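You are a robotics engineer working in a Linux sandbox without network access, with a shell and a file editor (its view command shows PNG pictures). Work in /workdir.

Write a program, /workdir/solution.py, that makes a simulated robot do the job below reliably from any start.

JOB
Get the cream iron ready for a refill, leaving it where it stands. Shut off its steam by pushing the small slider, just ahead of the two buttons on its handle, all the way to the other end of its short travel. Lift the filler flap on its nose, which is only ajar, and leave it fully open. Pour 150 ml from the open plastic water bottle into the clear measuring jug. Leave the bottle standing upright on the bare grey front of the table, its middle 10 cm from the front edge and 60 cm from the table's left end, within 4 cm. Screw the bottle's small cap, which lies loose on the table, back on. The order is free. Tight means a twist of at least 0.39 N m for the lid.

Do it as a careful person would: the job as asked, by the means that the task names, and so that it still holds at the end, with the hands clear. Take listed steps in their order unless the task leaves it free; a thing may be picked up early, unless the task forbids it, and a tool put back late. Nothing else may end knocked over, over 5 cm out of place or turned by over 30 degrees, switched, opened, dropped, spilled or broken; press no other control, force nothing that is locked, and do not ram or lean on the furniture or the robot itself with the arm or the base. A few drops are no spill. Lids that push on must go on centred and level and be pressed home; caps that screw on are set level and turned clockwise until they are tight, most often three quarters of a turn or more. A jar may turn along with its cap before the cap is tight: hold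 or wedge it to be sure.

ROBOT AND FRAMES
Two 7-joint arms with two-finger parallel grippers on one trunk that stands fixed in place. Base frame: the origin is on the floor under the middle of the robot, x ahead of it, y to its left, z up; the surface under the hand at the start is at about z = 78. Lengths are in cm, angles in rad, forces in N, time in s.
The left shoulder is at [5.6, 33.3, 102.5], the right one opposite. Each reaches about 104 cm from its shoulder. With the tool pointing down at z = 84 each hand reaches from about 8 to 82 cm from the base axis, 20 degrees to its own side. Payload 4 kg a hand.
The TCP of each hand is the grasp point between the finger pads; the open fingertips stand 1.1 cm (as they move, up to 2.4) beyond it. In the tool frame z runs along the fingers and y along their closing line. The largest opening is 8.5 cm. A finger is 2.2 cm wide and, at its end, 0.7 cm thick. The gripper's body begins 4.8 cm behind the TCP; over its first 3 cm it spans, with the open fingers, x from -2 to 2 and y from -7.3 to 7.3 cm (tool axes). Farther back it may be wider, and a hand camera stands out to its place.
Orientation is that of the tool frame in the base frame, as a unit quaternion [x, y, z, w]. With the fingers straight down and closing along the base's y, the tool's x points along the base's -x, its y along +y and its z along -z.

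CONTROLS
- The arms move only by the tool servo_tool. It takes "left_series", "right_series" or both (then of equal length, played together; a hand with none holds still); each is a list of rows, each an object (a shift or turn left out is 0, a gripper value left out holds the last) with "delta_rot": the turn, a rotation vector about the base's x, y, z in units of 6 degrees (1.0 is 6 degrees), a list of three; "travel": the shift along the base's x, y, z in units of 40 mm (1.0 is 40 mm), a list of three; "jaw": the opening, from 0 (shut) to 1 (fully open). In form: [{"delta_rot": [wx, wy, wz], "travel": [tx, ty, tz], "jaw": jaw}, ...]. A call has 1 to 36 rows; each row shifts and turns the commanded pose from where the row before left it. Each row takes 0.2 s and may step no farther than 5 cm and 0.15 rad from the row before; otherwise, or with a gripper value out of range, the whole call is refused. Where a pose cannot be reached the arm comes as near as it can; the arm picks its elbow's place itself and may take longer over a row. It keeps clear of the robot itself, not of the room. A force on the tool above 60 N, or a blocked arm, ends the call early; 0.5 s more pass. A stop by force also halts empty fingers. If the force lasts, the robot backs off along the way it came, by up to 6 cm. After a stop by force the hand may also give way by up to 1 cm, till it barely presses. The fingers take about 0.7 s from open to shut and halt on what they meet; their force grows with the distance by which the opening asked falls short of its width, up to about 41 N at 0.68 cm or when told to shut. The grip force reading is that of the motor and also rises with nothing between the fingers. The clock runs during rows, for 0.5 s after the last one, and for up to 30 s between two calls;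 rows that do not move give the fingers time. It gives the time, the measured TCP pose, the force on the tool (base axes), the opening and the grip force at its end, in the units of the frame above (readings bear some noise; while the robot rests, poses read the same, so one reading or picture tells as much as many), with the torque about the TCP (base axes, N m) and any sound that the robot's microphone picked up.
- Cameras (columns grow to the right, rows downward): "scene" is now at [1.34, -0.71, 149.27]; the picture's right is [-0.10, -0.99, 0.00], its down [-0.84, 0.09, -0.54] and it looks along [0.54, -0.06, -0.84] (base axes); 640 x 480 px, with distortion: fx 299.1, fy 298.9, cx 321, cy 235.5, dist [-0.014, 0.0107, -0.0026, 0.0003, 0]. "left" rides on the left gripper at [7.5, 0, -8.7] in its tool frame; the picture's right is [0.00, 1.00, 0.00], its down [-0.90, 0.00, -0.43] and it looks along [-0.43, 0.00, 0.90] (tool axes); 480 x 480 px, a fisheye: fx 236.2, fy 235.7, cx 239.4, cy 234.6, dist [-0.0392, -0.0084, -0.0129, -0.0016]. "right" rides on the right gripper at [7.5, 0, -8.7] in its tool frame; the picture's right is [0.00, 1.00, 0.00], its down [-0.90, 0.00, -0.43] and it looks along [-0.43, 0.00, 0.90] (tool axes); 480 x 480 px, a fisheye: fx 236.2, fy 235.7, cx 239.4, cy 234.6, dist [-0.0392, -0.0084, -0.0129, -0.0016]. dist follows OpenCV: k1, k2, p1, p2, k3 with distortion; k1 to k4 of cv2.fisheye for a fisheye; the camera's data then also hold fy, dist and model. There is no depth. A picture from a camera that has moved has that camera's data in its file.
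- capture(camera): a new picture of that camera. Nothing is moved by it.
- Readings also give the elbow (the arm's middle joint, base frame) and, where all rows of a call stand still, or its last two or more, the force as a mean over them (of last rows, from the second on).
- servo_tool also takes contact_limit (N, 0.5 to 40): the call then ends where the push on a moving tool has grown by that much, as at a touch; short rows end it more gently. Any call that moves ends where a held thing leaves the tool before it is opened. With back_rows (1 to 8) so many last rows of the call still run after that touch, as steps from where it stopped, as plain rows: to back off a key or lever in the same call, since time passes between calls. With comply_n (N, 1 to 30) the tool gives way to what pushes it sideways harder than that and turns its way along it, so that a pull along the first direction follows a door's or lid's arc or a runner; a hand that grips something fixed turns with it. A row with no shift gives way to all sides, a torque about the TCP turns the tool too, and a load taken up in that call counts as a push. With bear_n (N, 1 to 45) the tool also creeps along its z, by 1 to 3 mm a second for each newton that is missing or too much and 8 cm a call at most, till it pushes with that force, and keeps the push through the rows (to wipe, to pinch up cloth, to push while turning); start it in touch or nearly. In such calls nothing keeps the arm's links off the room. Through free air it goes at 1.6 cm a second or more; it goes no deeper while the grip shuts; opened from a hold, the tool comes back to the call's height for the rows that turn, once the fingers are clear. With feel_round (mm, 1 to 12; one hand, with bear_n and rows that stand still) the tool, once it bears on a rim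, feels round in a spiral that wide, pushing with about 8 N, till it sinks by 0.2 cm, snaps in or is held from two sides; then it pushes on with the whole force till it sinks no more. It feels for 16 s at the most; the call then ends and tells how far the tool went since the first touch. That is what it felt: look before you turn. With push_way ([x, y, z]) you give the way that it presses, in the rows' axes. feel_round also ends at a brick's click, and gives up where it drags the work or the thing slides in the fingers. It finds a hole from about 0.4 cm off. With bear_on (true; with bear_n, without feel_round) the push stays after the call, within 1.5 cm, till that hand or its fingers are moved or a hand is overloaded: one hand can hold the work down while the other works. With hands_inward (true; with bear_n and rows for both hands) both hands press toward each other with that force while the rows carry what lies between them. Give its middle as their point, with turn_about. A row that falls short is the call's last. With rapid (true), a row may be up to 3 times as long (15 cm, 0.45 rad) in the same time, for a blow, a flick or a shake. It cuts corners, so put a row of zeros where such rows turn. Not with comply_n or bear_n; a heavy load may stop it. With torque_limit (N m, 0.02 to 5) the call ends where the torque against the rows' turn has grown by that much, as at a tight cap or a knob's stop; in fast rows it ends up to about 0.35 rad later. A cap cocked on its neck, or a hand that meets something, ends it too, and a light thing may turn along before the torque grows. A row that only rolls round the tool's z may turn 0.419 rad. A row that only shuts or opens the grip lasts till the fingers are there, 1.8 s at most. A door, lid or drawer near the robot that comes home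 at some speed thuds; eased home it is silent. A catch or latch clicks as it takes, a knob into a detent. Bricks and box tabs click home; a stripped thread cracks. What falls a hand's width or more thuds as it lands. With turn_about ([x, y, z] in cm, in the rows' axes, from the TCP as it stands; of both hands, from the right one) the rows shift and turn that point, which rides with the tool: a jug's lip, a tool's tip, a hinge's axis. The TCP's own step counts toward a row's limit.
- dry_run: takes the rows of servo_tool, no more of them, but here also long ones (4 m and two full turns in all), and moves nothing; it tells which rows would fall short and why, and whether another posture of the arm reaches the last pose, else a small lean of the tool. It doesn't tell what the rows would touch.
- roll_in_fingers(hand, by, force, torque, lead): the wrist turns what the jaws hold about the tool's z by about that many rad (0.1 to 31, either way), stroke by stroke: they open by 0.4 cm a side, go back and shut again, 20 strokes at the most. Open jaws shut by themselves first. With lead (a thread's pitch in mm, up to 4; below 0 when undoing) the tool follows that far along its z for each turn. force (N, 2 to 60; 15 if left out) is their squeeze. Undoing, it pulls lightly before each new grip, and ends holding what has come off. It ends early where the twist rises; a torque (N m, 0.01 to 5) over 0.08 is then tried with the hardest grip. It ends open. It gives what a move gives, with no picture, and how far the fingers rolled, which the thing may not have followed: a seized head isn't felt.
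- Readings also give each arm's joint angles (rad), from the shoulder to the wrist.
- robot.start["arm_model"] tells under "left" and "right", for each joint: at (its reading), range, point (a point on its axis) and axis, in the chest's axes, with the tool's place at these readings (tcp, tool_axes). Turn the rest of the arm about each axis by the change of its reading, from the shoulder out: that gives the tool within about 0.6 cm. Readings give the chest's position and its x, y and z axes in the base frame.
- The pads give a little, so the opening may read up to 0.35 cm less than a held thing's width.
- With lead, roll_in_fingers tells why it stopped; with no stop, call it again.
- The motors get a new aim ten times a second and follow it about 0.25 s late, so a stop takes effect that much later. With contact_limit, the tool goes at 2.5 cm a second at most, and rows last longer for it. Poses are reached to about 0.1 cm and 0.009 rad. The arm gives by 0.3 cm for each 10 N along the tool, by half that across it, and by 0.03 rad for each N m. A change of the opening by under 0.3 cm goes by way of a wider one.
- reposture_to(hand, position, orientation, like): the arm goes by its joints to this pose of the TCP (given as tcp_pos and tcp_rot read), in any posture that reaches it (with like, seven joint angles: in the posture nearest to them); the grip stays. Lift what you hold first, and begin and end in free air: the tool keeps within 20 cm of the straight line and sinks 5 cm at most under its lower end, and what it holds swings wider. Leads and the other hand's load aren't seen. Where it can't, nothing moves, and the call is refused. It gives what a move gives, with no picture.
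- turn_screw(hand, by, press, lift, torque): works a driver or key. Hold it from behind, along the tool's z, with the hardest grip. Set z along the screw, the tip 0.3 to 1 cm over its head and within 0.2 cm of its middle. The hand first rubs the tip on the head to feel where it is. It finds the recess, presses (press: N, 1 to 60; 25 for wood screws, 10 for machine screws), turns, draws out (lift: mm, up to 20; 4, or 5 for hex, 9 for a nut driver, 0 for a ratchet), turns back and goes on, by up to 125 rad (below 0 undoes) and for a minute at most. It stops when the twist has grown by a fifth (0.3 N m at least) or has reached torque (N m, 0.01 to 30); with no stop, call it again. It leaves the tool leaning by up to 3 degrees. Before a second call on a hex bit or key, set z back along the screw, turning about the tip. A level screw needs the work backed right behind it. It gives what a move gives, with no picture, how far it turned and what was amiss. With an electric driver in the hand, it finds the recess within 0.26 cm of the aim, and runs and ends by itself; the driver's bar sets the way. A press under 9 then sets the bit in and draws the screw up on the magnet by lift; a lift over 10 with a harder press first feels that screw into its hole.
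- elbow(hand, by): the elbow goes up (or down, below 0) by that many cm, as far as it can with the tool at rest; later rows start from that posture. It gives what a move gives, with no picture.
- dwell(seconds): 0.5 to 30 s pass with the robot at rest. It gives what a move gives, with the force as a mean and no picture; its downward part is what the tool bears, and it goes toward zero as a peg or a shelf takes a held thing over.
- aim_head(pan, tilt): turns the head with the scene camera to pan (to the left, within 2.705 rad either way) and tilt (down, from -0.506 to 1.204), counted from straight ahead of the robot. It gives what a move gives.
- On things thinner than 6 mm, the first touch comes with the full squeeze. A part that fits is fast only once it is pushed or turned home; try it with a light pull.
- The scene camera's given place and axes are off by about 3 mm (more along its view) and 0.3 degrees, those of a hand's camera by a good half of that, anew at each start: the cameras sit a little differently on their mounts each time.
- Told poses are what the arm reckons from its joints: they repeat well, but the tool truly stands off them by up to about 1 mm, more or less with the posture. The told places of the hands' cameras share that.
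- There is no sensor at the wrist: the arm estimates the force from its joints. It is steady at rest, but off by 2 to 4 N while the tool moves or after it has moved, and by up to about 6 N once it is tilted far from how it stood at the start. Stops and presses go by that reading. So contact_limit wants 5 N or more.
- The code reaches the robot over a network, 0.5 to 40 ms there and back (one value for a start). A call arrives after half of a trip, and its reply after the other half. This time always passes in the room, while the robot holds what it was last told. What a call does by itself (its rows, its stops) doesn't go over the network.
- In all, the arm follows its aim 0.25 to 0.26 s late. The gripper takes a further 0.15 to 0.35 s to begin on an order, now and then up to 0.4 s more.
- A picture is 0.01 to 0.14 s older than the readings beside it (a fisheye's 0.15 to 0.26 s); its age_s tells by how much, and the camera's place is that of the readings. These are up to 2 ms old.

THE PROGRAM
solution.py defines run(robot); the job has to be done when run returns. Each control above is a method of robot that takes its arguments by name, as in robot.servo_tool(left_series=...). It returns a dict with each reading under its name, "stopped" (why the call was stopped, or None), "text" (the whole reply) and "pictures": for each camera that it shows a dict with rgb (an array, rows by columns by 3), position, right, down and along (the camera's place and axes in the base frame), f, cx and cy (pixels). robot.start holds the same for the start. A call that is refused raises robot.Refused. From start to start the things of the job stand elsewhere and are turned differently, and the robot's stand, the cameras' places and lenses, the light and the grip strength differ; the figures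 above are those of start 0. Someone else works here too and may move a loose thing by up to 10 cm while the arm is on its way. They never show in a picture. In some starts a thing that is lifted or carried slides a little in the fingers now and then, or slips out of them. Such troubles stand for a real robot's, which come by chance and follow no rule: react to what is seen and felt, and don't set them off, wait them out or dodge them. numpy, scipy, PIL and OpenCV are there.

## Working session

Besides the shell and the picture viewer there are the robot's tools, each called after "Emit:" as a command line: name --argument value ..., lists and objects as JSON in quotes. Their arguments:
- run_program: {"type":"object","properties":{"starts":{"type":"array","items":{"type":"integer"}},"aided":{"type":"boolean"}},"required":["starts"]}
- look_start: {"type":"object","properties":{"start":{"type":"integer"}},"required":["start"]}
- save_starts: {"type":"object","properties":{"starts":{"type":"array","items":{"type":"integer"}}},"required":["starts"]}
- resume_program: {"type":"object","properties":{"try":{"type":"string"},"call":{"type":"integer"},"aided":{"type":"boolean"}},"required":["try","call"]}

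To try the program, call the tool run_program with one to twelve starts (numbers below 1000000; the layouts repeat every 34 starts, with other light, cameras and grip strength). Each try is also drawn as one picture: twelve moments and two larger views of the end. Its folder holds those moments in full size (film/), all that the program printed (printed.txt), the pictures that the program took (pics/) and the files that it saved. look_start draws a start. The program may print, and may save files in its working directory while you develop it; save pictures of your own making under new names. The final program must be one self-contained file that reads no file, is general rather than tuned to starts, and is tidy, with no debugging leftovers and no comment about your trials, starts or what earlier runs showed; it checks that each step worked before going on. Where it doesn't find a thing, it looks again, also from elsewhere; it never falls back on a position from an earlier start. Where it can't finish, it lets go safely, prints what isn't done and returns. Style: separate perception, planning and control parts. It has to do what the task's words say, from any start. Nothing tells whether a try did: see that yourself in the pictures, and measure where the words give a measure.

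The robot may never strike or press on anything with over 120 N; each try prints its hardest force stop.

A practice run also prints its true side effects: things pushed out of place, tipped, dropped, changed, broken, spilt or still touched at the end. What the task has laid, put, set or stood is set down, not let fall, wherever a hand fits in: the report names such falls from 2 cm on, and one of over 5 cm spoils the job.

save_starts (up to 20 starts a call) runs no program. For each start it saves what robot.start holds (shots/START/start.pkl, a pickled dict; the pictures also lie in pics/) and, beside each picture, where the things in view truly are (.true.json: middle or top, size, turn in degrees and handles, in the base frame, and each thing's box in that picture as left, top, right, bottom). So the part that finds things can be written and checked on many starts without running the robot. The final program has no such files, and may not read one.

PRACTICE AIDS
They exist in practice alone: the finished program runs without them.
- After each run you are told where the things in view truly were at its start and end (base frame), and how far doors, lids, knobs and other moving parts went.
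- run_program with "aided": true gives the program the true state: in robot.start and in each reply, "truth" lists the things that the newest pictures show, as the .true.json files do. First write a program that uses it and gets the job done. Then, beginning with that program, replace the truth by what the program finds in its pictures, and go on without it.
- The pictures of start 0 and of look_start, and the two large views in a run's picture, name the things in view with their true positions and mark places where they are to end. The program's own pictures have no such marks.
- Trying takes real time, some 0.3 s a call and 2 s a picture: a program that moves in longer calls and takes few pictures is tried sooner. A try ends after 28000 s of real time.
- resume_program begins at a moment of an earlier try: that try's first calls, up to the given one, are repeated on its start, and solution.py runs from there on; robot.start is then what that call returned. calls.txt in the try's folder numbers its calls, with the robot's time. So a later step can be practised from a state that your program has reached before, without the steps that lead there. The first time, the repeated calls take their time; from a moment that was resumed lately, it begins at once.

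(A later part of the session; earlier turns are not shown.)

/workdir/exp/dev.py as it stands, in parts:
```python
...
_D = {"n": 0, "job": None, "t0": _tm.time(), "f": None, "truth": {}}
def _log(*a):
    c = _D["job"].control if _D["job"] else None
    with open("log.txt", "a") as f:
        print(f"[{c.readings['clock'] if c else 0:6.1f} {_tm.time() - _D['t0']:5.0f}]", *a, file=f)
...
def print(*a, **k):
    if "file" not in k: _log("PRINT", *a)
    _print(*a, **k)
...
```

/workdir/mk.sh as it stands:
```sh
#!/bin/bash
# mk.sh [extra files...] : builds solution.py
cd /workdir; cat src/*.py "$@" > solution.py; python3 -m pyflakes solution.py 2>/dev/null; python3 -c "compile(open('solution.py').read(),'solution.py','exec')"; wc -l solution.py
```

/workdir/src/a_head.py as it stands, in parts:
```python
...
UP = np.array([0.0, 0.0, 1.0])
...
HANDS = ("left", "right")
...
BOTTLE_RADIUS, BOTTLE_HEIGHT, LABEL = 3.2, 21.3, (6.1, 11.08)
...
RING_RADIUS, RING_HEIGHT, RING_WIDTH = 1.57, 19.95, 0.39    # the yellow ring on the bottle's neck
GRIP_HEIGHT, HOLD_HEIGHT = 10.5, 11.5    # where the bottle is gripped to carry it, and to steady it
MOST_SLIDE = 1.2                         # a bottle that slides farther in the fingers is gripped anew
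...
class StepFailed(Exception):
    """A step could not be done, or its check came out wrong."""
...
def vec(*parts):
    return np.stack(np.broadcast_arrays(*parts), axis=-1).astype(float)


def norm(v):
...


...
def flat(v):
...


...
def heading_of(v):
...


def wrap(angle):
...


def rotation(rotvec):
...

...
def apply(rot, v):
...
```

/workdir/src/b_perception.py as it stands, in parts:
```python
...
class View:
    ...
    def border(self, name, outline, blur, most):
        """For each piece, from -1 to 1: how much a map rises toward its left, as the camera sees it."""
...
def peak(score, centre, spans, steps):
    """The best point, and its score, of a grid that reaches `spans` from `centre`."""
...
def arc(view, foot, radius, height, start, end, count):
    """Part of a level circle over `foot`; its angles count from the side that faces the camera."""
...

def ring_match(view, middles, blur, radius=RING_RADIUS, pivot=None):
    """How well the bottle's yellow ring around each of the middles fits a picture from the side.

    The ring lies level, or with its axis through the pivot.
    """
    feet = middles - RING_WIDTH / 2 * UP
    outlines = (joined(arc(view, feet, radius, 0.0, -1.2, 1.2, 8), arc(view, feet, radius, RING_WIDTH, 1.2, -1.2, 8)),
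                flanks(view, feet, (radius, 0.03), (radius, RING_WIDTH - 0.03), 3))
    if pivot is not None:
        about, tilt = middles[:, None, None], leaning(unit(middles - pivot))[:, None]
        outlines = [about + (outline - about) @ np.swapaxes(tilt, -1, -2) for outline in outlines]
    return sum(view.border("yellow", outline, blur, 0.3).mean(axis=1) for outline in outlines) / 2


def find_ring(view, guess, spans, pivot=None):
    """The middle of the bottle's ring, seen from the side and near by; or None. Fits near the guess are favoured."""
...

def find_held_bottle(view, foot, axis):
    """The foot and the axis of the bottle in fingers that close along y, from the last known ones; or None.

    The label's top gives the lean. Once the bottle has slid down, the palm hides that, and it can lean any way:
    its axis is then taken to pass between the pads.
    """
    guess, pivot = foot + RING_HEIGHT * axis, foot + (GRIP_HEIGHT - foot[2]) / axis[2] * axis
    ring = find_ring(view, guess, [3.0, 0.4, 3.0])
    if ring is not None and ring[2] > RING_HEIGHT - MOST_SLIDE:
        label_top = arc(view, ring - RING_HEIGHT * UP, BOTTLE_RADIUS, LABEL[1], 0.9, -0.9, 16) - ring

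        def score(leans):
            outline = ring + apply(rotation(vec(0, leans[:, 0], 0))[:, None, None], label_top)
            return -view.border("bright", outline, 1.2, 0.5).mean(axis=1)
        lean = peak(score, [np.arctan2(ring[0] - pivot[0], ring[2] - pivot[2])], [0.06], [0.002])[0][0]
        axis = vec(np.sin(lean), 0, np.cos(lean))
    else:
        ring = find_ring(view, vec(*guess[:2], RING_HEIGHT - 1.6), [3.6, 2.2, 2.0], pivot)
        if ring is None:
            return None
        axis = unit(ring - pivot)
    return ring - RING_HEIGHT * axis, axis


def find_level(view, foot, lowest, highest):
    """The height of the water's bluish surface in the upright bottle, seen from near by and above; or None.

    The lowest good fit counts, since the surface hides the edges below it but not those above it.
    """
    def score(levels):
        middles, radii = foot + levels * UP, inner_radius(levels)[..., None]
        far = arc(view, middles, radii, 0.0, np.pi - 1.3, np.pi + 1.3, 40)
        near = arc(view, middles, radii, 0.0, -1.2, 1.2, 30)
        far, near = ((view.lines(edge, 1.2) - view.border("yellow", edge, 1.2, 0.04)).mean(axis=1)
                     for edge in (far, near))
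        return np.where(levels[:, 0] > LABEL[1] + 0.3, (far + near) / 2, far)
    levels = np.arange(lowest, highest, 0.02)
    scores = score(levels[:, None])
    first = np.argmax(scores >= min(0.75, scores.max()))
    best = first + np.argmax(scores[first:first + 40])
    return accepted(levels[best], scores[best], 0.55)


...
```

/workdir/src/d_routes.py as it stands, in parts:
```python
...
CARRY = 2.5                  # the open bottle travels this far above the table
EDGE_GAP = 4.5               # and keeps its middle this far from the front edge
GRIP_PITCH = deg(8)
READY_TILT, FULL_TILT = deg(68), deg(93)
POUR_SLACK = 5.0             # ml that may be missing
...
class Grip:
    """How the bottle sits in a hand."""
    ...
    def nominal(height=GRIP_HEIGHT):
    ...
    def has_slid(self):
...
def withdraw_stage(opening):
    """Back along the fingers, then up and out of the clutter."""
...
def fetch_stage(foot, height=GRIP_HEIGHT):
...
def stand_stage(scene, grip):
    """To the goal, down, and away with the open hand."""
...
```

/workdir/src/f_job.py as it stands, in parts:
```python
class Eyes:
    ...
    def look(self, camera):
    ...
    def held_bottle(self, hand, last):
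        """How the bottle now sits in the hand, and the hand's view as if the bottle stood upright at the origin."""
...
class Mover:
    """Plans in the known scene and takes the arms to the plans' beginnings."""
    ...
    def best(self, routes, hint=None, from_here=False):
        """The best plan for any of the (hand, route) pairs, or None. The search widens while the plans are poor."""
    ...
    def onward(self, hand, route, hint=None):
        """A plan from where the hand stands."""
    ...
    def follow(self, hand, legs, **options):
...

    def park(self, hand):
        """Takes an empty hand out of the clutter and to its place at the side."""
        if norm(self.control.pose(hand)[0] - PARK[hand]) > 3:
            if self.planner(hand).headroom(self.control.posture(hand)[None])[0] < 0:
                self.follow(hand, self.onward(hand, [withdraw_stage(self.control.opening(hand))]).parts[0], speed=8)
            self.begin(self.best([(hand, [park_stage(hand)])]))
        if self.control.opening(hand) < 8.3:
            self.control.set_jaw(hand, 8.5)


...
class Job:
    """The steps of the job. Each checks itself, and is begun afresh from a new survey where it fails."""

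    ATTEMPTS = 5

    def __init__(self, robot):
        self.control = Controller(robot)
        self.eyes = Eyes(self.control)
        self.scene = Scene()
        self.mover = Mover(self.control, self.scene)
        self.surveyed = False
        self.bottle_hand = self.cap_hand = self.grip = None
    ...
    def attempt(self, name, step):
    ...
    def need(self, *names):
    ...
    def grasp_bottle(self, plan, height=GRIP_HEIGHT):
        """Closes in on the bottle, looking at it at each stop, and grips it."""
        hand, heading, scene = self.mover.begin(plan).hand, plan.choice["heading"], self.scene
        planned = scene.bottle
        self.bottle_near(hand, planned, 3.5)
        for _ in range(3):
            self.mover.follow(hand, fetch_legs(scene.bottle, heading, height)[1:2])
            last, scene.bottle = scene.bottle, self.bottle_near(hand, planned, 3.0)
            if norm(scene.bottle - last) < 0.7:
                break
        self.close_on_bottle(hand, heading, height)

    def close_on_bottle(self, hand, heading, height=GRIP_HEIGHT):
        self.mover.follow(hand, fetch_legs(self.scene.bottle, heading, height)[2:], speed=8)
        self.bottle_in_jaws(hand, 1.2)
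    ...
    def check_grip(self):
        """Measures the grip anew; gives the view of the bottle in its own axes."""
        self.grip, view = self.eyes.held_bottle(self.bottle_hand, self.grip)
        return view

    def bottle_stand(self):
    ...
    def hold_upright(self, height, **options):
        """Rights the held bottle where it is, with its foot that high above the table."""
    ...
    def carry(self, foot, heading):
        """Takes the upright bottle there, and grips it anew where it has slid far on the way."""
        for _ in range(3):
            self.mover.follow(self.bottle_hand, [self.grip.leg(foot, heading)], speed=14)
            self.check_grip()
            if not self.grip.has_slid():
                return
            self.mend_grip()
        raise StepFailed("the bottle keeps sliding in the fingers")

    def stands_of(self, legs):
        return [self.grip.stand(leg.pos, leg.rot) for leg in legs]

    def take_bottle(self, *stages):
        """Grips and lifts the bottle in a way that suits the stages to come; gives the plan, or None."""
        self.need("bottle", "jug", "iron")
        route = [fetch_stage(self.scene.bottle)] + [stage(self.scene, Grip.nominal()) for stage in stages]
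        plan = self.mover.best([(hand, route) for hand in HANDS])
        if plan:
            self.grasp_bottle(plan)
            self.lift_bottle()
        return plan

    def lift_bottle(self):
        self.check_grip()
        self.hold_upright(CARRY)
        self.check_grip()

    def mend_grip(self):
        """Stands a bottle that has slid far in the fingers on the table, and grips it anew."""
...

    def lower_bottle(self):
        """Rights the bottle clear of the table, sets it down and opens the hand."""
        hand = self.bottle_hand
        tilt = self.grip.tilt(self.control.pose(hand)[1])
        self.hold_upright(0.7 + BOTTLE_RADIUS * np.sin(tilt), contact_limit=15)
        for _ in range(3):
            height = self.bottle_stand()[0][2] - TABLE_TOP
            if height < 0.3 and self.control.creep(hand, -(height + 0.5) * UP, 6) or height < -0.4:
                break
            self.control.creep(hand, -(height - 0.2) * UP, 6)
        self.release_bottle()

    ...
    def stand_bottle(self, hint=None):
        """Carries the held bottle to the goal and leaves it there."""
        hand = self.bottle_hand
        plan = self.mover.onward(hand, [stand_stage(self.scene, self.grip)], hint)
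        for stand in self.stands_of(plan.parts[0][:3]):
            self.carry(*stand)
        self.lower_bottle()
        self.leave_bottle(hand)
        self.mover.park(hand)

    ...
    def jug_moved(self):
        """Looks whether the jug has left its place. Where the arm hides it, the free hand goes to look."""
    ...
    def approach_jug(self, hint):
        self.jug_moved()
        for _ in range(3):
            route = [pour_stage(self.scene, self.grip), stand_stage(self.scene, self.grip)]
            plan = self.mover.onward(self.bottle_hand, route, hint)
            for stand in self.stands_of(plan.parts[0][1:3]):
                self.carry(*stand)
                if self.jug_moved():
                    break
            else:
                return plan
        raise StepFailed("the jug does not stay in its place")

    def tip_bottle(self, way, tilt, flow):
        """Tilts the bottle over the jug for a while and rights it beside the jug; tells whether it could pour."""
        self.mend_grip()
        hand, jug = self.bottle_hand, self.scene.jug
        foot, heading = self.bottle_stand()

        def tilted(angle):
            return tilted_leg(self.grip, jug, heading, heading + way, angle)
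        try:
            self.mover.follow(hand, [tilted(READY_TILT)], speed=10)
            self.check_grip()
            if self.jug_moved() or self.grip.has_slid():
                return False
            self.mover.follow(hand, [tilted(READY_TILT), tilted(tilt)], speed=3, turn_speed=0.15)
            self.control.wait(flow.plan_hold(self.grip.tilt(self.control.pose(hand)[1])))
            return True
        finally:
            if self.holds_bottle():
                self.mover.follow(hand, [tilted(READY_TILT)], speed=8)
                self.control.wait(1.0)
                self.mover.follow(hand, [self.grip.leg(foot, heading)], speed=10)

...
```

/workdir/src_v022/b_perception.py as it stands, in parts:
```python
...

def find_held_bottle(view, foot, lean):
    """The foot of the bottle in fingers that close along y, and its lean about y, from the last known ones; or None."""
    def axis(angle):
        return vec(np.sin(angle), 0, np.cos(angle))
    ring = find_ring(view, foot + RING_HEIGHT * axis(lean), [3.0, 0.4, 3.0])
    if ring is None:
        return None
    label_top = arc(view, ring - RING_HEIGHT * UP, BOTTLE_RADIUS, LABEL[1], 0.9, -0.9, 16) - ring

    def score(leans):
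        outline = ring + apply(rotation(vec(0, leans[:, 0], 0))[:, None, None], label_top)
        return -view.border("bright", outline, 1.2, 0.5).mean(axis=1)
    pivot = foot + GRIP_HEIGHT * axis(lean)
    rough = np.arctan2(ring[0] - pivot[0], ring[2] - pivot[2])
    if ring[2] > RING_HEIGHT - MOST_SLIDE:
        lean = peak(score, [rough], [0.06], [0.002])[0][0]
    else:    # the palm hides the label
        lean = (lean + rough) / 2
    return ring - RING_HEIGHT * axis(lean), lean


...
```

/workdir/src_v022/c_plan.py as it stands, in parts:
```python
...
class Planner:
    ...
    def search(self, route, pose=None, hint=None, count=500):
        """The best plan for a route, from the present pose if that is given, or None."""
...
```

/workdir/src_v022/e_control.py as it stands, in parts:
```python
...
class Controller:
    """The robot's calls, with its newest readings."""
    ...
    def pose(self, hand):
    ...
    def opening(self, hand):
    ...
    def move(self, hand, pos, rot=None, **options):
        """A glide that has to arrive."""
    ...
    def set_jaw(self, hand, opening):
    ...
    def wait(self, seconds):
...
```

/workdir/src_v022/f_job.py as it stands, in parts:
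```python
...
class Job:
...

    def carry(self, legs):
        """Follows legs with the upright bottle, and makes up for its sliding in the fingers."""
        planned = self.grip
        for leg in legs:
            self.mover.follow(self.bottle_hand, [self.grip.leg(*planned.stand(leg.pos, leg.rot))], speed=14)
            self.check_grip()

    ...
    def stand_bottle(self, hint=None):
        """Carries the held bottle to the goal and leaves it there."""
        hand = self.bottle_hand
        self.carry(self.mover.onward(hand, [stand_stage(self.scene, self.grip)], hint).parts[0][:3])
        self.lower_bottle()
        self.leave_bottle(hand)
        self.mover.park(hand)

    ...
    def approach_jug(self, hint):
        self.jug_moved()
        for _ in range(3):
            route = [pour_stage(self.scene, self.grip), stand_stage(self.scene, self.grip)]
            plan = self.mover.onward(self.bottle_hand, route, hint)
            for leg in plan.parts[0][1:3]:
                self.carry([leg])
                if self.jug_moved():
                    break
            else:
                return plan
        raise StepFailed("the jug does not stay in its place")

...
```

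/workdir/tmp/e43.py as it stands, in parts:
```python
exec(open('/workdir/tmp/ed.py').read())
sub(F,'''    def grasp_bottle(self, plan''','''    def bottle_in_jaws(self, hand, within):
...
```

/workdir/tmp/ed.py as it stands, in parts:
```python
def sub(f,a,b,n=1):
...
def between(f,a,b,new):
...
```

```bash
cd /workdir
cat > tmp/e44.py <<'E'
exec(open('/workdir/tmp/ed.py').read())
import shutil
shutil.copy('/workdir/src_v022/a_head.py',A); shutil.copy('/workdir/src_v022/f_job.py',F)
old=open('/workdir/src_v022/b_perception.py').read()
between(B,'def ring_match(','def find_level(',old[old.index('def ring_match('):old.index('def find_level(')])
between(B,'def find_held_bottle(','def find_level(','''def find_held_bottle(view, foot, lean):
    """The foot of the bottle in fingers that close along y, and its lean about y, from the last known ones; or None."""
    def axis(angle):
        return vec(np.sin(angle), 0, np.cos(angle))
    ring = find_ring(view, foot + RING_HEIGHT * axis(lean), [3.0, 0.4, 3.0])
    if ring is None:
        return None
    label_top = arc(view, ring - RING_HEIGHT * UP, BOTTLE_RADIUS, LABEL[1], 0.9, -0.9, 16) - ring

    def score(leans):
        outline = ring + apply(rotation(vec(0, leans[:, 0], 0))[:, None, None], label_top)
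        return -view.border("bright", outline, 1.2, 0.5).mean(axis=1)
    if ring[2] > RING_HEIGHT - MOST_SLIDE:    # lower down, the palm hides the label
        rough = ring - foot - GRIP_HEIGHT * axis(lean)
        lean = peak(score, [np.arctan2(rough[0], rough[2])], [0.06], [0.002])[0][0]
    return ring - RING_HEIGHT * axis(lean), lean


''')
sub(D,'''EDGE_GAP = 4.5               # and keeps its middle this far from the front edge
''','''EDGE_GAP = 4.5               # and keeps its middle this far from the front edge
HOP = 2.5                    # dragged no farther than this, it does not lean enough to fall over
''')
sub(F,'''                self.follow(hand, self.onward(hand, [withdraw_stage(self.control.opening(hand))]).parts[0], speed=8)
''','''                self.withdraw(hand)
''')
sub(F,'''    def park(self, hand):''','''    def withdraw(self, hand):
        """Back along the fingers and up; where there is no room for that, slowly straight up."""
        plan = self.best([(hand, [withdraw_stage(self.control.opening(hand))])], from_here=True)
        if plan:
            self.follow(hand, plan.parts[0], speed=8)
        else:
            self.control.move(hand, self.control.pose(hand)[0] + 14 * UP, speed=3, contact_limit=20)

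    def park(self, hand):''')
sub(F,'ATTEMPTS = 5','ATTEMPTS = 7')
sub(F,'''        """Measures the grip anew; gives the view of the bottle in its own axes."""
        self.grip, view = self.eyes.held_bottle(self.bottle_hand, self.grip)
        return view
''','''        """Measures the grip anew and sees that it still serves; gives the view of the bottle in its own axes."""
        self.grip, view = self.eyes.held_bottle(self.bottle_hand, self.grip)
        if self.grip.has_slid():
            raise StepFailed("the bottle has slid in the fingers")
        return view
''')
between(F,'    def carry(self, legs):','    def take_bottle(','''    def stands_of(self, legs):
        return [self.grip.stand(leg.pos, leg.rot) for leg in legs]

    def carry(self, foot, heading):
        """Takes the upright bottle there in hops, with a look after each, in case it has slid down to the table."""
        start, first = self.bottle_stand()
        hops = int(norm(foot - start) / HOP) + 1
        for share in np.arange(1, hops + 1) / hops:
            leg = self.grip.leg(start + share * (foot - start), first + share * wrap(heading - first))
            self.mover.follow(self.bottle_hand, [leg], speed=10)
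            self.check_grip()

''')
between(F,'    def take_bottle(','    def lower_bottle(','''    def take_bottle(self, *stages):
        """Grips and lifts the bottle in a way that suits the stages to come; gives the plan, or None."""
        self.need("bottle", "jug", "iron")
        route = [fetch_stage(self.scene.bottle)] + [stage(self.scene, Grip.nominal()) for stage in stages]
        plan = self.mover.best([(hand, route) for hand in HANDS])
        if plan:
            self.grasp_bottle(plan)
            self.check_grip()
            self.hold_upright(CARRY)
            self.check_grip()
        return plan

''')
sub(F,'''        self.close_on_bottle(hand, heading, height)

    def close_on_bottle(self, hand, heading, height=GRIP_HEIGHT):
''','''        self.close_on_bottle(hand, heading, height)

    def close_on_bottle(self, hand, heading, height):
''')
sub(F,'''        self.carry(self.mover.onward(hand, [stand_stage(self.scene, self.grip)], hint).parts[0][:3])
''','''        plan = self.mover.onward(hand, [stand_stage(self.scene, self.grip)], hint)
        for stand in self.stands_of(plan.parts[0][:3]):
            self.carry(*stand)
''')
sub(F,'''            for leg in plan.parts[0][1:3]:
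                self.carry([leg])
''','''            for stand in self.stands_of(plan.parts[0][1:3]):
                self.carry(*stand)
''')
sub(F,'''            self.mend_grip()
            self.hold_upright(CARRY)
            self.control.wait(1.0)
            view = self.check_grip()
            level = None if self.grip.has_slid() else find_level(view, np.zeros(3), 5.0, 17.0)
''','''            self.hold_upright(CARRY)
            self.control.wait(1.0)
            level = find_level(self.check_grip(), np.zeros(3), 5.0, 17.0)
''')
sub(F,'''        self.mend_grip()
        hand, jug''','''        hand, jug''')
sub(F,'if self.jug_moved() or self.grip.has_slid():','if self.jug_moved():')
E
python3 tmp/e44.py; grep -n "mend_grip\|lift_bottle\|leaning" src/*.py; sed -n '/def lower_bottle/,/def at_goal/p' src/f_job.py; cat tmp/t12.py
```

```text
    def lower_bottle(self):
        hand = self.bottle_hand
        self.hold_upright(0.7, contact_limit=15)
        for _ in range(3):
            height = self.bottle_stand()[0][2] - TABLE_TOP
            if height < 0.3 and self.control.creep(hand, -(height + 0.5) * UP, 6) or height < -0.4:
                break
            self.control.creep(hand, -(height - 0.2) * UP, 6)
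        self.release_bottle()

    def release_bottle(self):
        self.scene.bottle = hovering(self.bottle_stand()[0], TABLE_TOP)
        self.control.set_jaw(self.bottle_hand, 8.5)
        self.bottle_hand = None

    def leave_bottle(self, hand):
        """Backs the open hand off and sees that the bottle stands."""
        pos, rot = self.control.pose(hand)
        legs = fetch_legs(self.scene.bottle, heading_of(rot[:, 2]), pos[2] - TABLE_TOP)
        self.mover.follow(hand, legs[1:2], speed=8)
        self.scene.bottle = self.bottle_near(hand, self.scene.bottle, 1.5)
        self.mover.follow(hand, legs[:1])

    def stand_bottle(self, hint=None):
        """Carries the held bottle to the goal and leaves it there."""
        hand = self.bottle_hand
        plan = self.mover.onward(hand, [stand_stage(self.scene, self.grip)], hint)
        for stand in self.stands_of(plan.parts[0][:3]):
            self.carry(*stand)
        self.lower_bottle()
        self.leave_bottle(hand)
        self.mover.park(hand)

    def put_bottle_down(self):
        """Stands a held bottle on the table where it is."""
        if self.bottle_hand is None:
            return
        try:
            if self.holds_bottle() and self.bottle_stand()[0][2] > TABLE_TOP + 0.25:
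                with suppress(StepFailed):
                    self.check_grip()
                self.lower_bottle()
        finally:
            if self.bottle_hand:
                self.release_bottle()

    def at_goal(self):
exec(open('/workdir/tmp/p.py').read())
part=int(sys.argv[1])
for s in range(part,34,2):
    c,sc,q,rng=setup(s)
    for h in HANDS: c.readings[h+'_joint angles']=q[h]
    mv=Mover(c,sc); t=time.process_time()
    route=[fetch_stage(sc.bottle),pour_stage(sc,Grip.nominal()),stand_stage(sc,Grip.nominal())]
    p=mv.best([(h,route) for h in HANDS])
    if p is None: print(s,'NONE',flush=True); continue
    G=Grip.nominal(); dep=[round(float(G.stand(l.pos,l.rot)[0][0]-sc.table.corner[0]),1) for l in p.parts[1][:3]+p.parts[2][1:2]]
    print(s,p.hand,round(p.cost),'depths',dep,'jug',round(sc.jug[0]-sc.table.corner[0],1),{k:round(float(v),2) for k,v in p.choice.items() if k in('heading','turn','way','apart')},f'{time.process_time()-t:.0f}s',flush=True)
```

```bash
cd /workdir; cat > exp/drag.py <<'E'

# ---- dev only: the bottle slips down to the table at the start of a hop (gripped again at once, or only after the hop)
_G = {"on": False, "hops": 0, "n": 0, "after": 0}
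_carry = Job.carry
def _carry2(self, foot, heading):
    _G["on"] = True; _G["way"] = round(float(np.degrees(wrap(heading_of(foot - self.bottle_stand()[0]) - self.bottle_stand()[1]))))
    try: return _carry(self, foot, heading)
    finally: _G["on"] = False
Job.carry = _carry2
_move = Controller.move
def _move2(self, hand, pos, rot=None, **options):
    job = _D["job"]
    if _G["on"] and norm(flat(pos - self.pose(hand)[0])) > 1.5:
        _G["hops"] += 1
        if _G["hops"] >= 2 and (_G["after"] < 2 if job.poured else _G["n"] < 4):
            _G["hops"] = 0; _G["n"] += 1; _G["after"] += job.poured
            _log("FAULT slip", "loose" if _G["n"] % 3 == 0 else "tight", "way in tool", _G["way"], "len", norm(pos - self.pose(hand)[0]).round(1))
            self.set_jaw(hand, 6.7)
            if _G["n"] % 3: self.set_jaw(hand, 0)
            _move(self, hand, pos, rot, **options)
            self.set_jaw(hand, 0)
            return
    return _move(self, hand, pos, rot, **options)
Controller.move = _move2
_wd = Mover.withdraw
def _wd2(self, hand):
    _D["job"].eyes.look(hand); _wd(self, hand)
Mover.withdraw = _wd2
def run(robot):
    job = _D["job"] = Job(robot)
    print(job.attempt("pour", job.pour_water), job.attempt("place", job.place_bottle))
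E
./mk.sh exp/dev.py exp/drag.py; (OMP_NUM_THREADS=1 python3 tmp/t12.py 0 > tmp/t12_0.txt 2>&1 &) ; OMP_NUM_THREADS=1 python3 tmp/t12.py 1 > tmp/t12_1.txt; sleep 20; cat tmp/t12_0.txt tmp/t12_1.txt | sort -n | cut -c1-75
```

```text
2134 solution.py
0 left 72 depths [26.9, 18.6, 4.2, 8.5] jug 14.4 {'heading': -0.81, 'turn':
1 left 68 depths [5.4, 22.4, 22.7, 21.8] jug 13.4 {'heading': -1.84, 'turn'
2 left 43 depths [10.0, 15.5, 6.6, 8.2] jug 17.7 {'heading': -2.0, 'turn': 
3 left 62 depths [23.0, 10.3, 4.9, 8.6] jug 20.4 {'heading': -1.67, 'turn':
4 left 53 depths [23.4, 12.7, 23.2, 20.9] jug 11.6 {'heading': -1.68, 'turn
5 left 50 depths [14.6, 19.4, 24.7, 17.5] jug 9.8 {'heading': -1.62, 'turn'
6 left 55 depths [14.3, 16.3, 24.4, 18.0] jug 12.4 {'heading': -1.34, 'turn
7 right 64 depths [7.1, 15.8, 25.7, 21.3] jug 10.7 {'heading': 1.88, 'turn'
8 left 74 depths [23.0, 13.3, 4.3, 7.4] jug 18.4 {'heading': -1.91, 'turn':
9 left 52 depths [24.1, 8.3, 6.1, 7.4] jug 18.4 {'heading': -2.09, 'turn': 
10 left 49 depths [25.1, 18.4, 5.4, 9.9] jug 21.5 {'heading': -1.6, 'turn':
11 left 56 depths [24.7, 23.5, 23.3, 17.0] jug 8.1 {'heading': -1.05, 'turn
12 right 89 depths [15.0, 22.9, 25.6, 21.9] jug 13.9 {'heading': 1.38, 'tur
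13 left 54 depths [25.0, 14.0, 24.6, 17.4] jug 12.6 {'heading': -1.58, 'tur
14 left 58 depths [20.8, 17.4, 23.9, 18.5] jug 13.1 {'heading': -1.63, 'tur
15 left 48 depths [22.2, 18.0, 26.1, 18.8] jug 13.0 {'heading': -1.66, 'tur
16 left 44 depths [23.3, 13.2, 23.7, 17.9] jug 7.4 {'heading': -1.63, 'turn
17 left 129 depths [19.4, 19.0, 11.7, 12.6] jug 20.0 {'heading': -1.88, 'tu
18 right 73 depths [17.4, 11.7, 6.0, 17.0] jug 15.4 {'heading': 1.04, 'turn
19 left 49 depths [25.4, 13.6, 7.9, 7.0] jug 23.3 {'heading': -1.83, 'turn'
20 left 185 depths [26.0, 23.0, 27.2, 19.4] jug 21.1 {'heading': -1.23, 'tu
21 left 51 depths [19.6, 16.8, 4.5, 9.3] jug 17.7 {'heading': -0.97, 'turn'
22 left 87 depths [24.7, 13.6, 7.3, 15.9] jug 22.1 {'heading': -1.01, 'turn
23 left 43 depths [20.1, 18.6, 23.3, 17.8] jug 7.8 {'heading': -1.68, 'turn
24 left 85 depths [13.5, 30.0, 20.4, 15.9] jug 9.3 {'heading': -1.08, 'turn
25 left 79 depths [22.8, 25.1, 25.5, 21.2] jug 13.7 {'heading': -1.58, 'tur
26 left 47 depths [20.4, 19.4, 24.5, 14.8] jug 13.6 {'heading': -1.56, 'tur
27 left 77 depths [25.5, 22.1, 25.5, 22.0] jug 15.7 {'heading': 0.49, 'turn
28 left 67 depths [20.2, 24.7, 24.8, 20.9] jug 10.9 {'heading': -0.93, 'tur
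29 left 54 depths [25.9, 16.7, 4.9, 7.5] jug 16.8 {'heading': -0.82, 'turn'
30 right 158 depths [3.5, 22.0, 24.8, 27.2] jug 7.9 {'heading': 2.02, 'turn
31 left 55 depths [18.1, 19.8, 27.2, 16.7] jug 19.7 {'heading': -1.83, 'tur
33 left 92 depths [16.6, 26.2, 24.5, 19.9] jug 14.4 {'heading': -1.05, 'tur
```

Emit:
run_program --starts '[223,222,213,200,211,216]' --aided true

```text
start 223: the program ran to its end; ended at 481 s after 339 calls; force stops 0; side effects: none; picture: runs/026_start223/film.png
truly, at the start (base frame, cm): iron's filler flap middle [84.1, 3.9, 88.7], turned to 20.0 degrees (shut 0.0, open 100.0); water bottle middle [52.4, 11.8, 88.6], turned -86.0 degrees; measuring jug middle [50.1, -11.3, 85.2], turned 96.0 degrees; bare front of the table top [42.0, -6.0, 78.0], turned -90.0 degrees; lid middle [39.0, 22.0, 78.6], turned -90.0 degrees; iron's steam burst button middle [76.8, 1.5, 91.7], slid to -0.0 (shut 0.0, open 0.3); iron's heat dial middle [72.7, -1.5, 85.3], turned to 0.0 degrees (shut 0.0, open 270.0); iron's spray button middle [77.6, -0.3, 91.7], slid to -0.0 (shut 0.0, open 0.3); steam iron middle [75.0, -0.5, 85.1], turned 26.0 degrees
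truly, at the end (base frame, cm): iron's steam slider middle [80.1, 2.0, 91.5], slid to 0.8 (shut 0.0, open 0.8); iron's filler flap middle [84.1, 3.9, 88.7], turned to 20.0 degrees (shut 0.0, open 100.0); water bottle middle [37.1, 0.8, 88.6], turned -63.0 degrees; measuring jug middle [50.1, -11.3, 85.2], turned 96.0 degrees; bare front of the table top [42.0, -6.0, 78.0], turned -90.0 degrees
truly, parts that move: iron's filler flap turns from 0 (shut) to 100 (open) degrees: 20 at the start, 20 to 20 on the way, 20 at the end; iron's steam burst button slides from 0 (shut) to 3 (open) mm: -0 at the start, -0 to -0 on the way, -0 at the end; iron's heat dial turns from 0 (shut) to 270 (open) degrees: 0 at the start, 0 to 0 on the way, 0 at the end; iron's spray button slides from 0 (shut) to 3 (open) mm: -0 at the start, -0 to -0 on the way, -0 at the end; iron's steam slider slides from 0 (shut) to 8 (open) mm: 8 at the start, 8 to 8 on the way, 8 at the end
While pour: the bottle has slid in the fingers.
While pour: the bottle has slid in the fingers.
While pour: the bottle has slid in the fingers.
While pour: the bottle has slid in the fingers.
While pour: the bottle is not seen between the fingers.
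While letting go: the left hand did not arrive (stopped in row 3 (left hand): the force on the tool changed by as much as was asked; the commanded pose now lies on the row's line, as far along as the tool got).
While pour: the bottle has slid in the fingers.
While pour: the bottle has slid in the fingers.
False True

start 222: the program ran to its end; ended at 669 s after 457 calls; force stops 0; side effects: none; picture: runs/026_start222/film.png
truly, at the start (base frame, cm): iron's filler flap middle [84.1, 3.9, 88.7], turned to 20.0 degrees (shut 0.0, open 100.0); water bottle middle [44.4, -22.2, 88.6], turned -76.0 degrees; measuring jug middle [43.4, -53.2, 85.2], turned 50.0 degrees; bare front of the table top [42.0, -6.0, 78.0], turned -90.0 degrees; lid middle [39.0, 22.0, 78.6], turned -90.0 degrees
truly, at the end (base frame, cm): iron's steam slider middle [80.1, 2.0, 91.5], slid to 0.8 (shut 0.0, open 0.8); iron's filler flap middle [84.1, 3.9, 88.7], turned to 20.0 degrees (shut 0.0, open 100.0); water bottle middle [36.2, 1.1, 88.6], turned -88.0 degrees; measuring jug middle [43.4, -53.2, 85.2], turned 50.0 degrees; bare front of the table top [42.0, -6.0, 78.0], turned -90.0 degrees
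truly, parts that move: iron's filler flap turns from 0 (shut) to 100 (open) degrees: 20 at the start, 20 to 20 on the way, 20 at the end; iron's steam slider slides from 0 (shut) to 8 (open) mm: 8 at the start, 8 to 8 on the way, 8 at the end; iron's heat dial turns from 0 (shut) to 270 (open) degrees: 0 at the start, 0 to 0 on the way, 0 at the end; iron's spray button slides from 0 (shut) to 3 (open) mm: -0 at the start, -0 to -0 on the way, -0 at the end; iron's steam burst button slides from 0 (shut) to 3 (open) mm: -0 at the start, -0 to -0 on the way, -0 at the end
While pour: the bottle has slid in the fingers.
While pour: the bottle has slid in the fingers.
While pour: the bottle has slid in the fingers.
While pour: the bottle has slid in the fingers.
Poured about 145 ml.
While pour: the bottle has slid in the fingers.
While place: the bottle has slid in the fingers.
True True

start 213: the program ran to its end; ended at 529 s after 393 calls; force stops 0; side effects: none; picture: runs/026_start213/film.png
truly, at the start (base frame, cm): iron's filler flap middle [79.1, -1.1, 88.7], turned to 20.0 degrees (shut 0.0, open 100.0); water bottle middle [46.1, 6.9, 88.6], turned 117.0 degrees; measuring jug middle [41.9, -28.9, 85.2], turned -5.0 degrees; bare front of the table top [37.0, -11.0, 78.0], turned -90.0 degrees; lid middle [34.0, 17.0, 78.6], turned -90.0 degrees; iron's steam burst button middle [71.8, -3.5, 91.7], slid to -0.0 (shut 0.0, open 0.3); iron's spray button middle [72.6, -5.3, 91.7], slid to -0.0 (shut 0.0, open 0.3); iron's heat dial middle [67.7, -6.5, 85.3], turned to 0.0 degrees (shut 0.0, open 270.0); steam iron middle [70.0, -5.5, 85.1], turned 26.0 degrees; dress's turned-over shoulder flap middle [59.0, 35.7, 78.5],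 its own corners [[56.6, 37.9, 78.5], [57.6, 33.0, 78.4], [61.3, 33.2, 78.2], [59.8, 38.9, 78.2]], 100% lying open; dress's near shoulder ruffle middle [66.1, 27.9, 78.7], its own corners [[58.4, 31.0, 78.4], [62.8, 26.4, 78.2], [71.8, 23.2, 78.2], [67.9, 30.5, 78.4]], 100% lying open
truly, at the end (base frame, cm): iron's steam slider middle [75.1, -3.0, 91.5], slid to 0.8 (shut 0.0, open 0.8); iron's filler flap middle [79.1, -1.1, 88.7], turned to 20.0 degrees (shut 0.0, open 100.0); water bottle middle [31.9, -4.5, 88.6], turned 106.0 degrees; measuring jug middle [41.9, -28.9, 85.2], turned -5.0 degrees; bare front of the table top [37.0, -11.0, 78.0], turned -90.0 degrees
truly, parts that move: iron's filler flap turns from 0 (shut) to 100 (open) degrees: 20 at the start, 20 to 20 on the way, 20 at the end; iron's steam burst button slides from 0 (shut) to 3 (open) mm: -0 at the start, -0 to -0 on the way, -0 at the end; iron's spray button slides from 0 (shut) to 3 (open) mm: -0 at the start, -0 to -0 on the way, -0 at the end; iron's heat dial turns from 0 (shut) to 270 (open) degrees: 0 at the start, 0 to 0 on the way, 0 at the end; iron's steam slider slides from 0 (shut) to 8 (open) mm: 8 at the start, 8 to 8 on the way, 8 at the end
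While pour: the bottle has slid in the fingers.
While pour: the bottle has slid in the fingers.
While pour: the bottle is not seen between the fingers.
While letting go: the left hand did not arrive (stopped in row 3 (left hand): the force on the tool changed by as much as was asked; the commanded pose now lies on the row's line, as far along as the tool got).
While pour: the bottle has slid in the fingers.
Poured about 152 ml.
While pour: the bottle has slid in the fingers.
While place: the bottle has slid in the fingers.
True True

start 200: the program ran to its end; ended at 721 s after 471 calls; force stops 0; side effects: none; picture: runs/026_start200/film.png
truly, at the start (base frame, cm): iron's filler flap middle [79.1, 8.9, 88.7], turned to 20.0 degrees (shut 0.0, open 100.0); water bottle middle [25.5, 30.1, 88.6], turned -40.0 degrees; measuring jug middle [31.3, -27.4, 85.2], turned 23.0 degrees; bare front of the table top [37.0, -1.0, 78.0], turned -90.0 degrees; lid middle [34.0, 27.0, 78.6], turned -90.0 degrees; dress's turned-over shoulder flap middle [59.0, 45.7, 78.5], its own corners [[56.6, 47.9, 78.5], [57.6, 43.0, 78.4], [61.3, 43.2, 78.2], [59.8, 48.9, 78.2]], 100% lying open; dress's near shoulder ruffle middle [66.1, 37.9, 78.7], its own corners [[58.4, 41.0, 78.4], [62.8, 36.4, 78.2], [71.8, 33.2, 78.2], [67.9, 40.5, 78.4]], 100% lying open; iron's heat dial middle [67.7, 3.5, 85.3], turned to 0.0 degrees (shut 0.0, open 270.0); iron's steam burst button middle [71.8, 6.5, 91.7], slid to -0.0 (shut 0.0, open 0.3); iron's spray button middle [72.6, 4.7, 91.7], slid to -0.0 (shut 0.0, open 0.3)
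truly, at the end (base frame, cm): iron's steam slider middle [75.1, 7.0, 91.5], slid to 0.8 (shut 0.0, open 0.8); iron's filler flap middle [79.1, 8.9, 88.7], turned to 20.0 degrees (shut 0.0, open 100.0); water bottle middle [32.1, 5.2, 88.6], turned -8.0 degrees; measuring jug middle [31.3, -27.4, 85.2], turned 23.0 degrees; bare front of the table top [37.0, -1.0, 78.0], turned -90.0 degrees
truly, parts that move: iron's filler flap turns from 0 (shut) to 100 (open) degrees: 20 at the start, 20 to 20 on the way, 20 at the end; iron's heat dial turns from 0 (shut) to 270 (open) degrees: 0 at the start, 0 to 0 on the way, 0 at the end; iron's steam burst button slides from 0 (shut) to 3 (open) mm: -0 at the start, -0 to -0 on the way, -0 at the end; iron's spray button slides from 0 (shut) to 3 (open) mm: -0 at the start, -0 to -0 on the way, -0 at the end; iron's steam slider slides from 0 (shut) to 8 (open) mm: 8 at the start, 8 to 8 on the way, 8 at the end
While pour: the bottle has slid in the fingers.
While pour: the bottle has slid in the fingers.
While pour: the bottle is not seen between the fingers.
While letting go: the left hand did not arrive (stopped in row 3 (left hand): the force on the tool changed by as much as was asked; the commanded pose now lies on the row's line, as far along as the tool got).
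While pour: the bottle has slid in the fingers.
Poured about 149 ml.
While pour: the bottle has slid in the fingers.
While place: the bottle has slid in the fingers.
True True

start 211: the program ran to its end; ended at 677 s after 430 calls; force stops 0; side effects: water bottle tipped; spilled 149 ml or g; spilled 103 ml, which were soaked up; something was spilt; picture: runs/026_start211/film.png
truly, at the start (base frame, cm): iron's steam slider middle [75.1, 2.0, 91.5], slid to 0.8 (shut 0.0, open 0.8); iron's filler flap middle [79.1, 3.9, 88.7], turned to 20.0 degrees (shut 0.0, open 100.0); water bottle middle [29.1, 32.4, 88.6], turned -108.0 degrees; measuring jug middle [31.8, -22.5, 85.2], turned 126.0 degrees; bare front of the table top [37.0, -6.0, 78.0], turned -90.0 degrees; lid middle [34.0, 22.0, 78.6], turned -90.0 degrees
truly, at the end (base frame, cm): iron's steam slider middle [75.1, 2.0, 91.5], slid to 0.8 (shut 0.0, open 0.8); iron's filler flap middle [79.1, 3.9, 88.7], turned to 20.0 degrees (shut 0.0, open 100.0); water bottle middle [36.6, 24.9, 81.1], turned -154.0 degrees; measuring jug middle [31.8, -22.5, 85.2], turned 126.0 degrees; bare front of the table top [37.0, -6.0, 78.0], turned -90.0 degrees
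truly, parts that move: iron's steam slider slides from 0 (shut) to 8 (open) mm: 8 at the start, 8 to 8 on the way, 8 at the end; iron's filler flap turns from 0 (shut) to 100 (open) degrees: 20 at the start, 20 to 20 on the way, 20 at the end; iron's spray button slides from 0 (shut) to 3 (open) mm: -0 at the start, -0 to -0 on the way, -0 at the end; iron's steam burst button slides from 0 (shut) to 3 (open) mm: -0 at the start, -0 to -0 on the way, -0 at the end; iron's heat dial turns from 0 (shut) to 270 (open) degrees: 0 at the start, 0 to 0 on the way, 0 at the end
While pour: the bottle has slid in the fingers.
While pour: the bottle has slid in the fingers.
While pour: the bottle has slid in the fingers.
While pour: the bottle is not seen between the fingers.
While letting go: the left hand did not arrive (stopped in row 3 (left hand): the force on the tool changed by as much as was asked; the commanded pose now lies on the row's line, as far along as the tool got).
While pour: the bottle is not where it was.
While pour: not found: the bottle.
While pour: no arm can take the bottle.
While place: no arm can take the bottle.
While place: not found: the bottle.
While place: no arm can take the bottle.
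While place: not found: the bottle.
While place: the bottle is not where it was.
While place: the bottle is not where it was.
While place: the bottle is not where it was.
False False

start 216: the program ran to its end; ended at 599 s after 459 calls; force stops 0; side effects: none; picture: runs/026_start216/film.png
truly, at the start (base frame, cm): iron's filler flap middle [79.1, 3.9, 88.7], turned to 20.0 degrees (shut 0.0, open 100.0); water bottle middle [37.0, 31.0, 88.6], turned -173.0 degrees; measuring jug middle [36.9, -34.1, 85.2], turned -46.0 degrees; bare front of the table top [37.0, -6.0, 78.0], turned -90.0 degrees; iron's steam burst button middle [71.8, 1.5, 91.7], slid to -0.0 (shut 0.0, open 0.3); iron's spray button middle [72.6, -0.3, 91.7], slid to -0.0 (shut 0.0, open 0.3); iron's heat dial middle [67.7, -1.5, 85.3], turned to 0.0 degrees (shut 0.0, open 270.0); lid middle [34.0, 22.0, 78.6], turned -90.0 degrees; steam iron middle [70.0, -0.4, 85.1], turned 26.0 degrees
truly, at the end (base frame, cm): iron's steam slider middle [75.1, 2.0, 91.5], slid to 0.8 (shut 0.0, open 0.8); iron's filler flap middle [79.1, 3.9, 88.7], turned to 20.0 degrees (shut 0.0, open 100.0); water bottle middle [31.5, -0.2, 88.6], turned -172.0 degrees; measuring jug middle [36.9, -34.1, 85.2], turned -46.0 degrees; bare front of the table top [37.0, -6.0, 78.0], turned -90.0 degrees
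truly, parts that move: iron's filler flap turns from 0 (shut) to 100 (open) degrees: 20 at the start, 20 to 20 on the way, 20 at the end; iron's steam burst button slides from 0 (shut) to 3 (open) mm: -0 at the start, -0 to -0 on the way, -0 at the end; iron's spray button slides from 0 (shut) to 3 (open) mm: -0 at the start, -0 to -0 on the way, -0 at the end; iron's heat dial turns from 0 (shut) to 270 (open) degrees: 0 at the start, 0 to 0 on the way, 0 at the end; iron's steam slider slides from 0 (shut) to 8 (open) mm: 8 at the start, 8 to 8 on the way, 8 at the end
While pour: the bottle has slid in the fingers.
While pour: the bottle has slid in the fingers.
While pour: the bottle has slid in the fingers.
While pour: the bottle has slid in the fingers.
Poured about 154 ml.
While pour: the bottle has slid in the fingers.
While place: the bottle has slid in the fingers.
True True
```

```bash
cd /workdir; cat > tmp/slips.py <<'E'
import re,sys,glob
for d in sorted(glob.glob(f'runs/{sys.argv[1]}_start*')):
    L=[l for l in open(d+'/log.txt').read().split('\n') if '   leg ' not in l]; print('==',d)
    for i,l in enumerate(L):
        if 'PRINT While' in l and ('slid in' in l or 'not seen between' in l):
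            pre=L[max(0,i-12):i]; f=[x for x in pre if 'FAULT' in x]
            B=lambda xs:[re.search(r'B\((.*?), \'',x).group(1) for x in xs if 'B([' in x]
            j=next((k for k in range(i,len(L)) if 'find_bottle' in L[k]),len(L))
            g=[x for x in pre if 'grip foot' in x][-1:]; r=[x for x in pre if 'find_ring' in x][-1]
            print(l[1:7],(f[0][21:] if f else 'NATURAL '+[x for x in pre if 'check_grip' in x][-1].split('check_grip')[1][:20]),'|',r[27:],'|',B(pre)[-1:],'->',B(L[i:j]))
E
python3 tmp/slips.py 026 | cut -c1-230
```

```text
== runs/026_start200
  98.1 slip tight way in tool -157 len 2.4 |  [-0.16  0.02 17.62] score 0.60/0.3  | ['[28.3, 26.6, 88.7], 0'] -> ['[28.3, 26.6, 88.6], 0']
 198.7 slip tight way in tool 46 len 2.5 |  [ 0.02  0.02 17.79] score 0.63/0.3  | ['[31.6, 22.9, 88.7], 1'] -> ['[31.6, 23.0, 88.6], 0']
 281.8 slip loose way in tool 52 len 2.2 |  [ 0.34 -0.3  17.75] score 0.10/0.3 REJECTED | ['[34.7, 20.8, 88.9], 8'] -> ['[34.2, 21.6, 88.6], 0']
 370.6 slip tight way in tool -167 len 2.5 |  [-0.12 -0.03 17.72] score 0.60/0.3  | ['[36.6, 17.6, 88.7], 2'] -> ['[36.5, 17.9, 88.6], 0']
 558.7 slip tight way in tool 2 len 2.3 |  [ 0.18  0.09 17.75] score 0.49/0.3  | ['[46.6, -30.6, 88.8], 6'] -> ['[46.6, -31.7, 88.6], 0']
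 614.8 slip loose way in tool 15 len 2.4 |  [-1.68  0.19 17.89] score 0.37/0.3  | ['[46.9, -28.7, 88.7], 3'] -> ['[47.0, -28.8, 88.7], 2', '[47.1, -29.1, 88.6], 0']
== runs/026_start211
  75.0 slip tight way in tool -171 len 2.4 |  [-0.16 -0.01 17.45] score 0.61/0.3  | ['[30.9, 28.4, 88.7], 1'] -> ['[30.8, 28.5, 88.6], 0']
 135.0 slip tight way in tool -178 len 2.4 |  [-0.26  0.03 17.61] score 0.60/0.3  | ['[32.5, 24.3, 88.7], 0'] -> ['[32.5, 24.4, 88.6], 0']
 202.2 slip loose way in tool 6 len 2.3 |  [-1.78 -0.67 17.62] score 0.42/0.3  | ['[34.5, 20.4, 88.9], 10'] -> ['[35.9, 19.4, 88.7], 0', '[35.9, 19.5, 88.6], 0']
 262.8 slip tight way in tool 14 len 2.3 |  [ 0.18  0.26 19.58] score 0.15/0.3 REJECTED | ['[38.1, 15.9, 88.8], 20'] -> ['[37.8, 16.3, 88.7], 22', '[36.6, 24.9, 81.1], 90']
== runs/026_start213
  68.9 slip tight way in tool -13 len 2.3 |  [-0.16 -0.02 17.74] score 0.60/0.3  | ['[44.5, 2.4, 88.7], 2'] -> ['[44.6, 2.8, 88.6], 0']
 131.0 slip tight way in tool -24 len 2.3 |  [-0.1  -0.12 17.75] score 0.59/0.3  | ['[42.4, -1.1, 88.7], 2'] -> ['[42.5, -0.9, 88.6], 0']
 193.8 slip loose way in tool -56 len 2.3 |  [ 0.92 -0.79 17.26] score 0.15/0.3 REJECTED | ['[38.7, -0.9, 88.9], 8'] -> ['[39.0, -0.8, 88.8], 4', '[39.7, -0.4, 88.6], 0']
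 254.3 slip tight way in tool -10 len 2.3 |  [-0.2  -0.07 17.76] score 0.60/0.3  | ['[37.1, -4.2, 88.7], 2'] -> ['[37.2, -4.0, 88.6], 0']
 399.0 slip tight way in tool -164 len 2.0 |  [-0.2  -0.05 17.67] score 0.57/0.3  | ['[28.1, -18.2, 88.7], 0'] -> ['[28.1, -18.2, 88.6], 0']
 450.9 slip loose way in tool -162 len 2.4 |  [ 1.82 -0.25 17.83] score 0.46/0.3  | ['[28.3, -15.6, 88.7], 2'] -> ['[28.7, -15.6, 88.6], 0']
== runs/026_start216
  62.6 slip tight way in tool -167 len 2.4 |  [ 0.26  0.03 17.75] score 0.70/0.3  | ['[37.9, 26.9, 88.7], 2'] -> ['[37.9, 27.2, 88.6], 0']
 123.6 slip tight way in tool -176 len 2.5 |  [-0.    0.03 17.89] score 0.68/0.3  | ['[38.5, 22.7, 88.7], 0'] -> ['[38.5, 22.7, 88.6], 0']
 191.3 slip loose way in tool -10 len 2.4 |  [-1.74 -0.24 17.75] score 0.54/0.3  | ['[38.5, 19.8, 88.7], 2'] -> ['[38.7, 19.8, 88.7], 1', '[38.7, 20.0, 88.6], 0']
 251.9 slip tight way in tool 14 len 2.4 |  [ 0.54 -0.04 17.83] score 0.63/0.3  | ['[39.5, 15.5, 88.8], 5'] -> ['[39.8, 16.4, 88.6], 0']
 442.0 slip tight way in tool -164 len 2.3 |  [-0.16 -0.01 17.58] score 0.68/0.3  | ['[50.2, -25.0, 88.7], 0'] -> ['[50.2, -25.0, 88.6], 0']
 499.0 slip loose way in tool -162 len 2.2 |  [ 1.68 -0.44 17.7 ] score 0.47/0.3  | ['[48.1, -23.5, 88.8], 3'] -> ['[48.6, -23.2, 88.6], 0']
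== runs/026_start222
  68.5 slip tight way in tool -170 len 2.2 |  [ 0.3  -0.04 17.86] score 0.54/0.3  | ['[43.0, -26.1, 88.7], 0'] -> ['[43.0, -26.1, 88.6], 0']
 131.7 slip tight way in tool -25 len 2.2 |  [-0.02  0.01 17.74] score 0.69/0.3  | ['[41.7, -30.3, 88.7], 1'] -> ['[41.7, -30.0, 88.6], 0']
 218.9 slip loose way in tool -178 len 2.0 |  [ 2.66 -0.09 17.72] score 0.39/0.3  | ['[40.8, -31.5, 88.7], 1'] -> ['[40.7, -31.5, 88.6], 0']
 308.5 slip tight way in tool 174 len 2.5 |  [ 0.42 -0.05 17.65] score 0.52/0.3  | ['[37.5, -34.8, 88.7], 0'] -> ['[37.5, -34.8, 88.6], 0']
 515.0 slip tight way in tool 50 len 2.5 |  [-0.36 -0.04 17.76] score 0.47/0.3  | ['[32.6, -39.1, 88.7], 1'] -> ['[32.5, -39.2, 88.6], 0']
 571.7 slip loose way in tool -169 len 2.3 |  [ 2.54 -0.09 17.63] score 0.58/0.3  | ['[32.2, -37.1, 88.7], 1'] -> ['[32.3, -37.1, 88.6], 0']
== runs/026_start223
  65.3 slip tight way in tool -55 len 2.5 |  [-0.44 -0.1  17.74] score 0.67/0.3  | ['[48.5, 8.9, 88.7], 2'] -> ['[48.7, 9.1, 88.6], 0']
 131.9 NATURAL <take_bottle B([48.7 |  [-0.3   0.14 17.86] score 0.70/0.3  | ['[48.7, 9.0, 88.7], 1'] -> ['[48.7, 9.0, 88.6], 0']
 195.1 slip tight way in tool -59 len 2.3 |  [-0.14 -0.1  17.65] score 0.67/0.3  | ['[45.3, 6.6, 88.7], 2'] -> ['[45.3, 6.7, 88.6], 0']
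 243.2 NATURAL <take_bottle B([45.0 |  [ 0.14  0.03 17.67] score 0.68/0.3  | ['[45.0, 5.9, 88.7], 0'] -> ['[45.1, 6.0, 88.6], 0']
 304.5 slip loose way in tool -55 len 2.1 |  [-0.1 -0.3 19.2] score 0.15/0.3 REJECTED | ['[42.1, 3.6, 88.9], 8'] -> ['[42.9, 4.3, 88.7], 0', '[43.0, 6.1, 88.6], 0']
 350.8 NATURAL <take_bottle B([43.0 |  [-0.16 -0.02 17.77] score 0.71/0.3  | ['[43.0, 6.0, 88.7], 0'] -> ['[43.0, 6.0, 88.6], 0']
 407.8 slip tight way in tool -27 len 2.5 |  [-0.18 -0.01 17.75] score 0.72/0.3  | ['[39.2, 3.2, 88.7], 1'] -> ['[39.3, 3.5, 88.6], 0']
```

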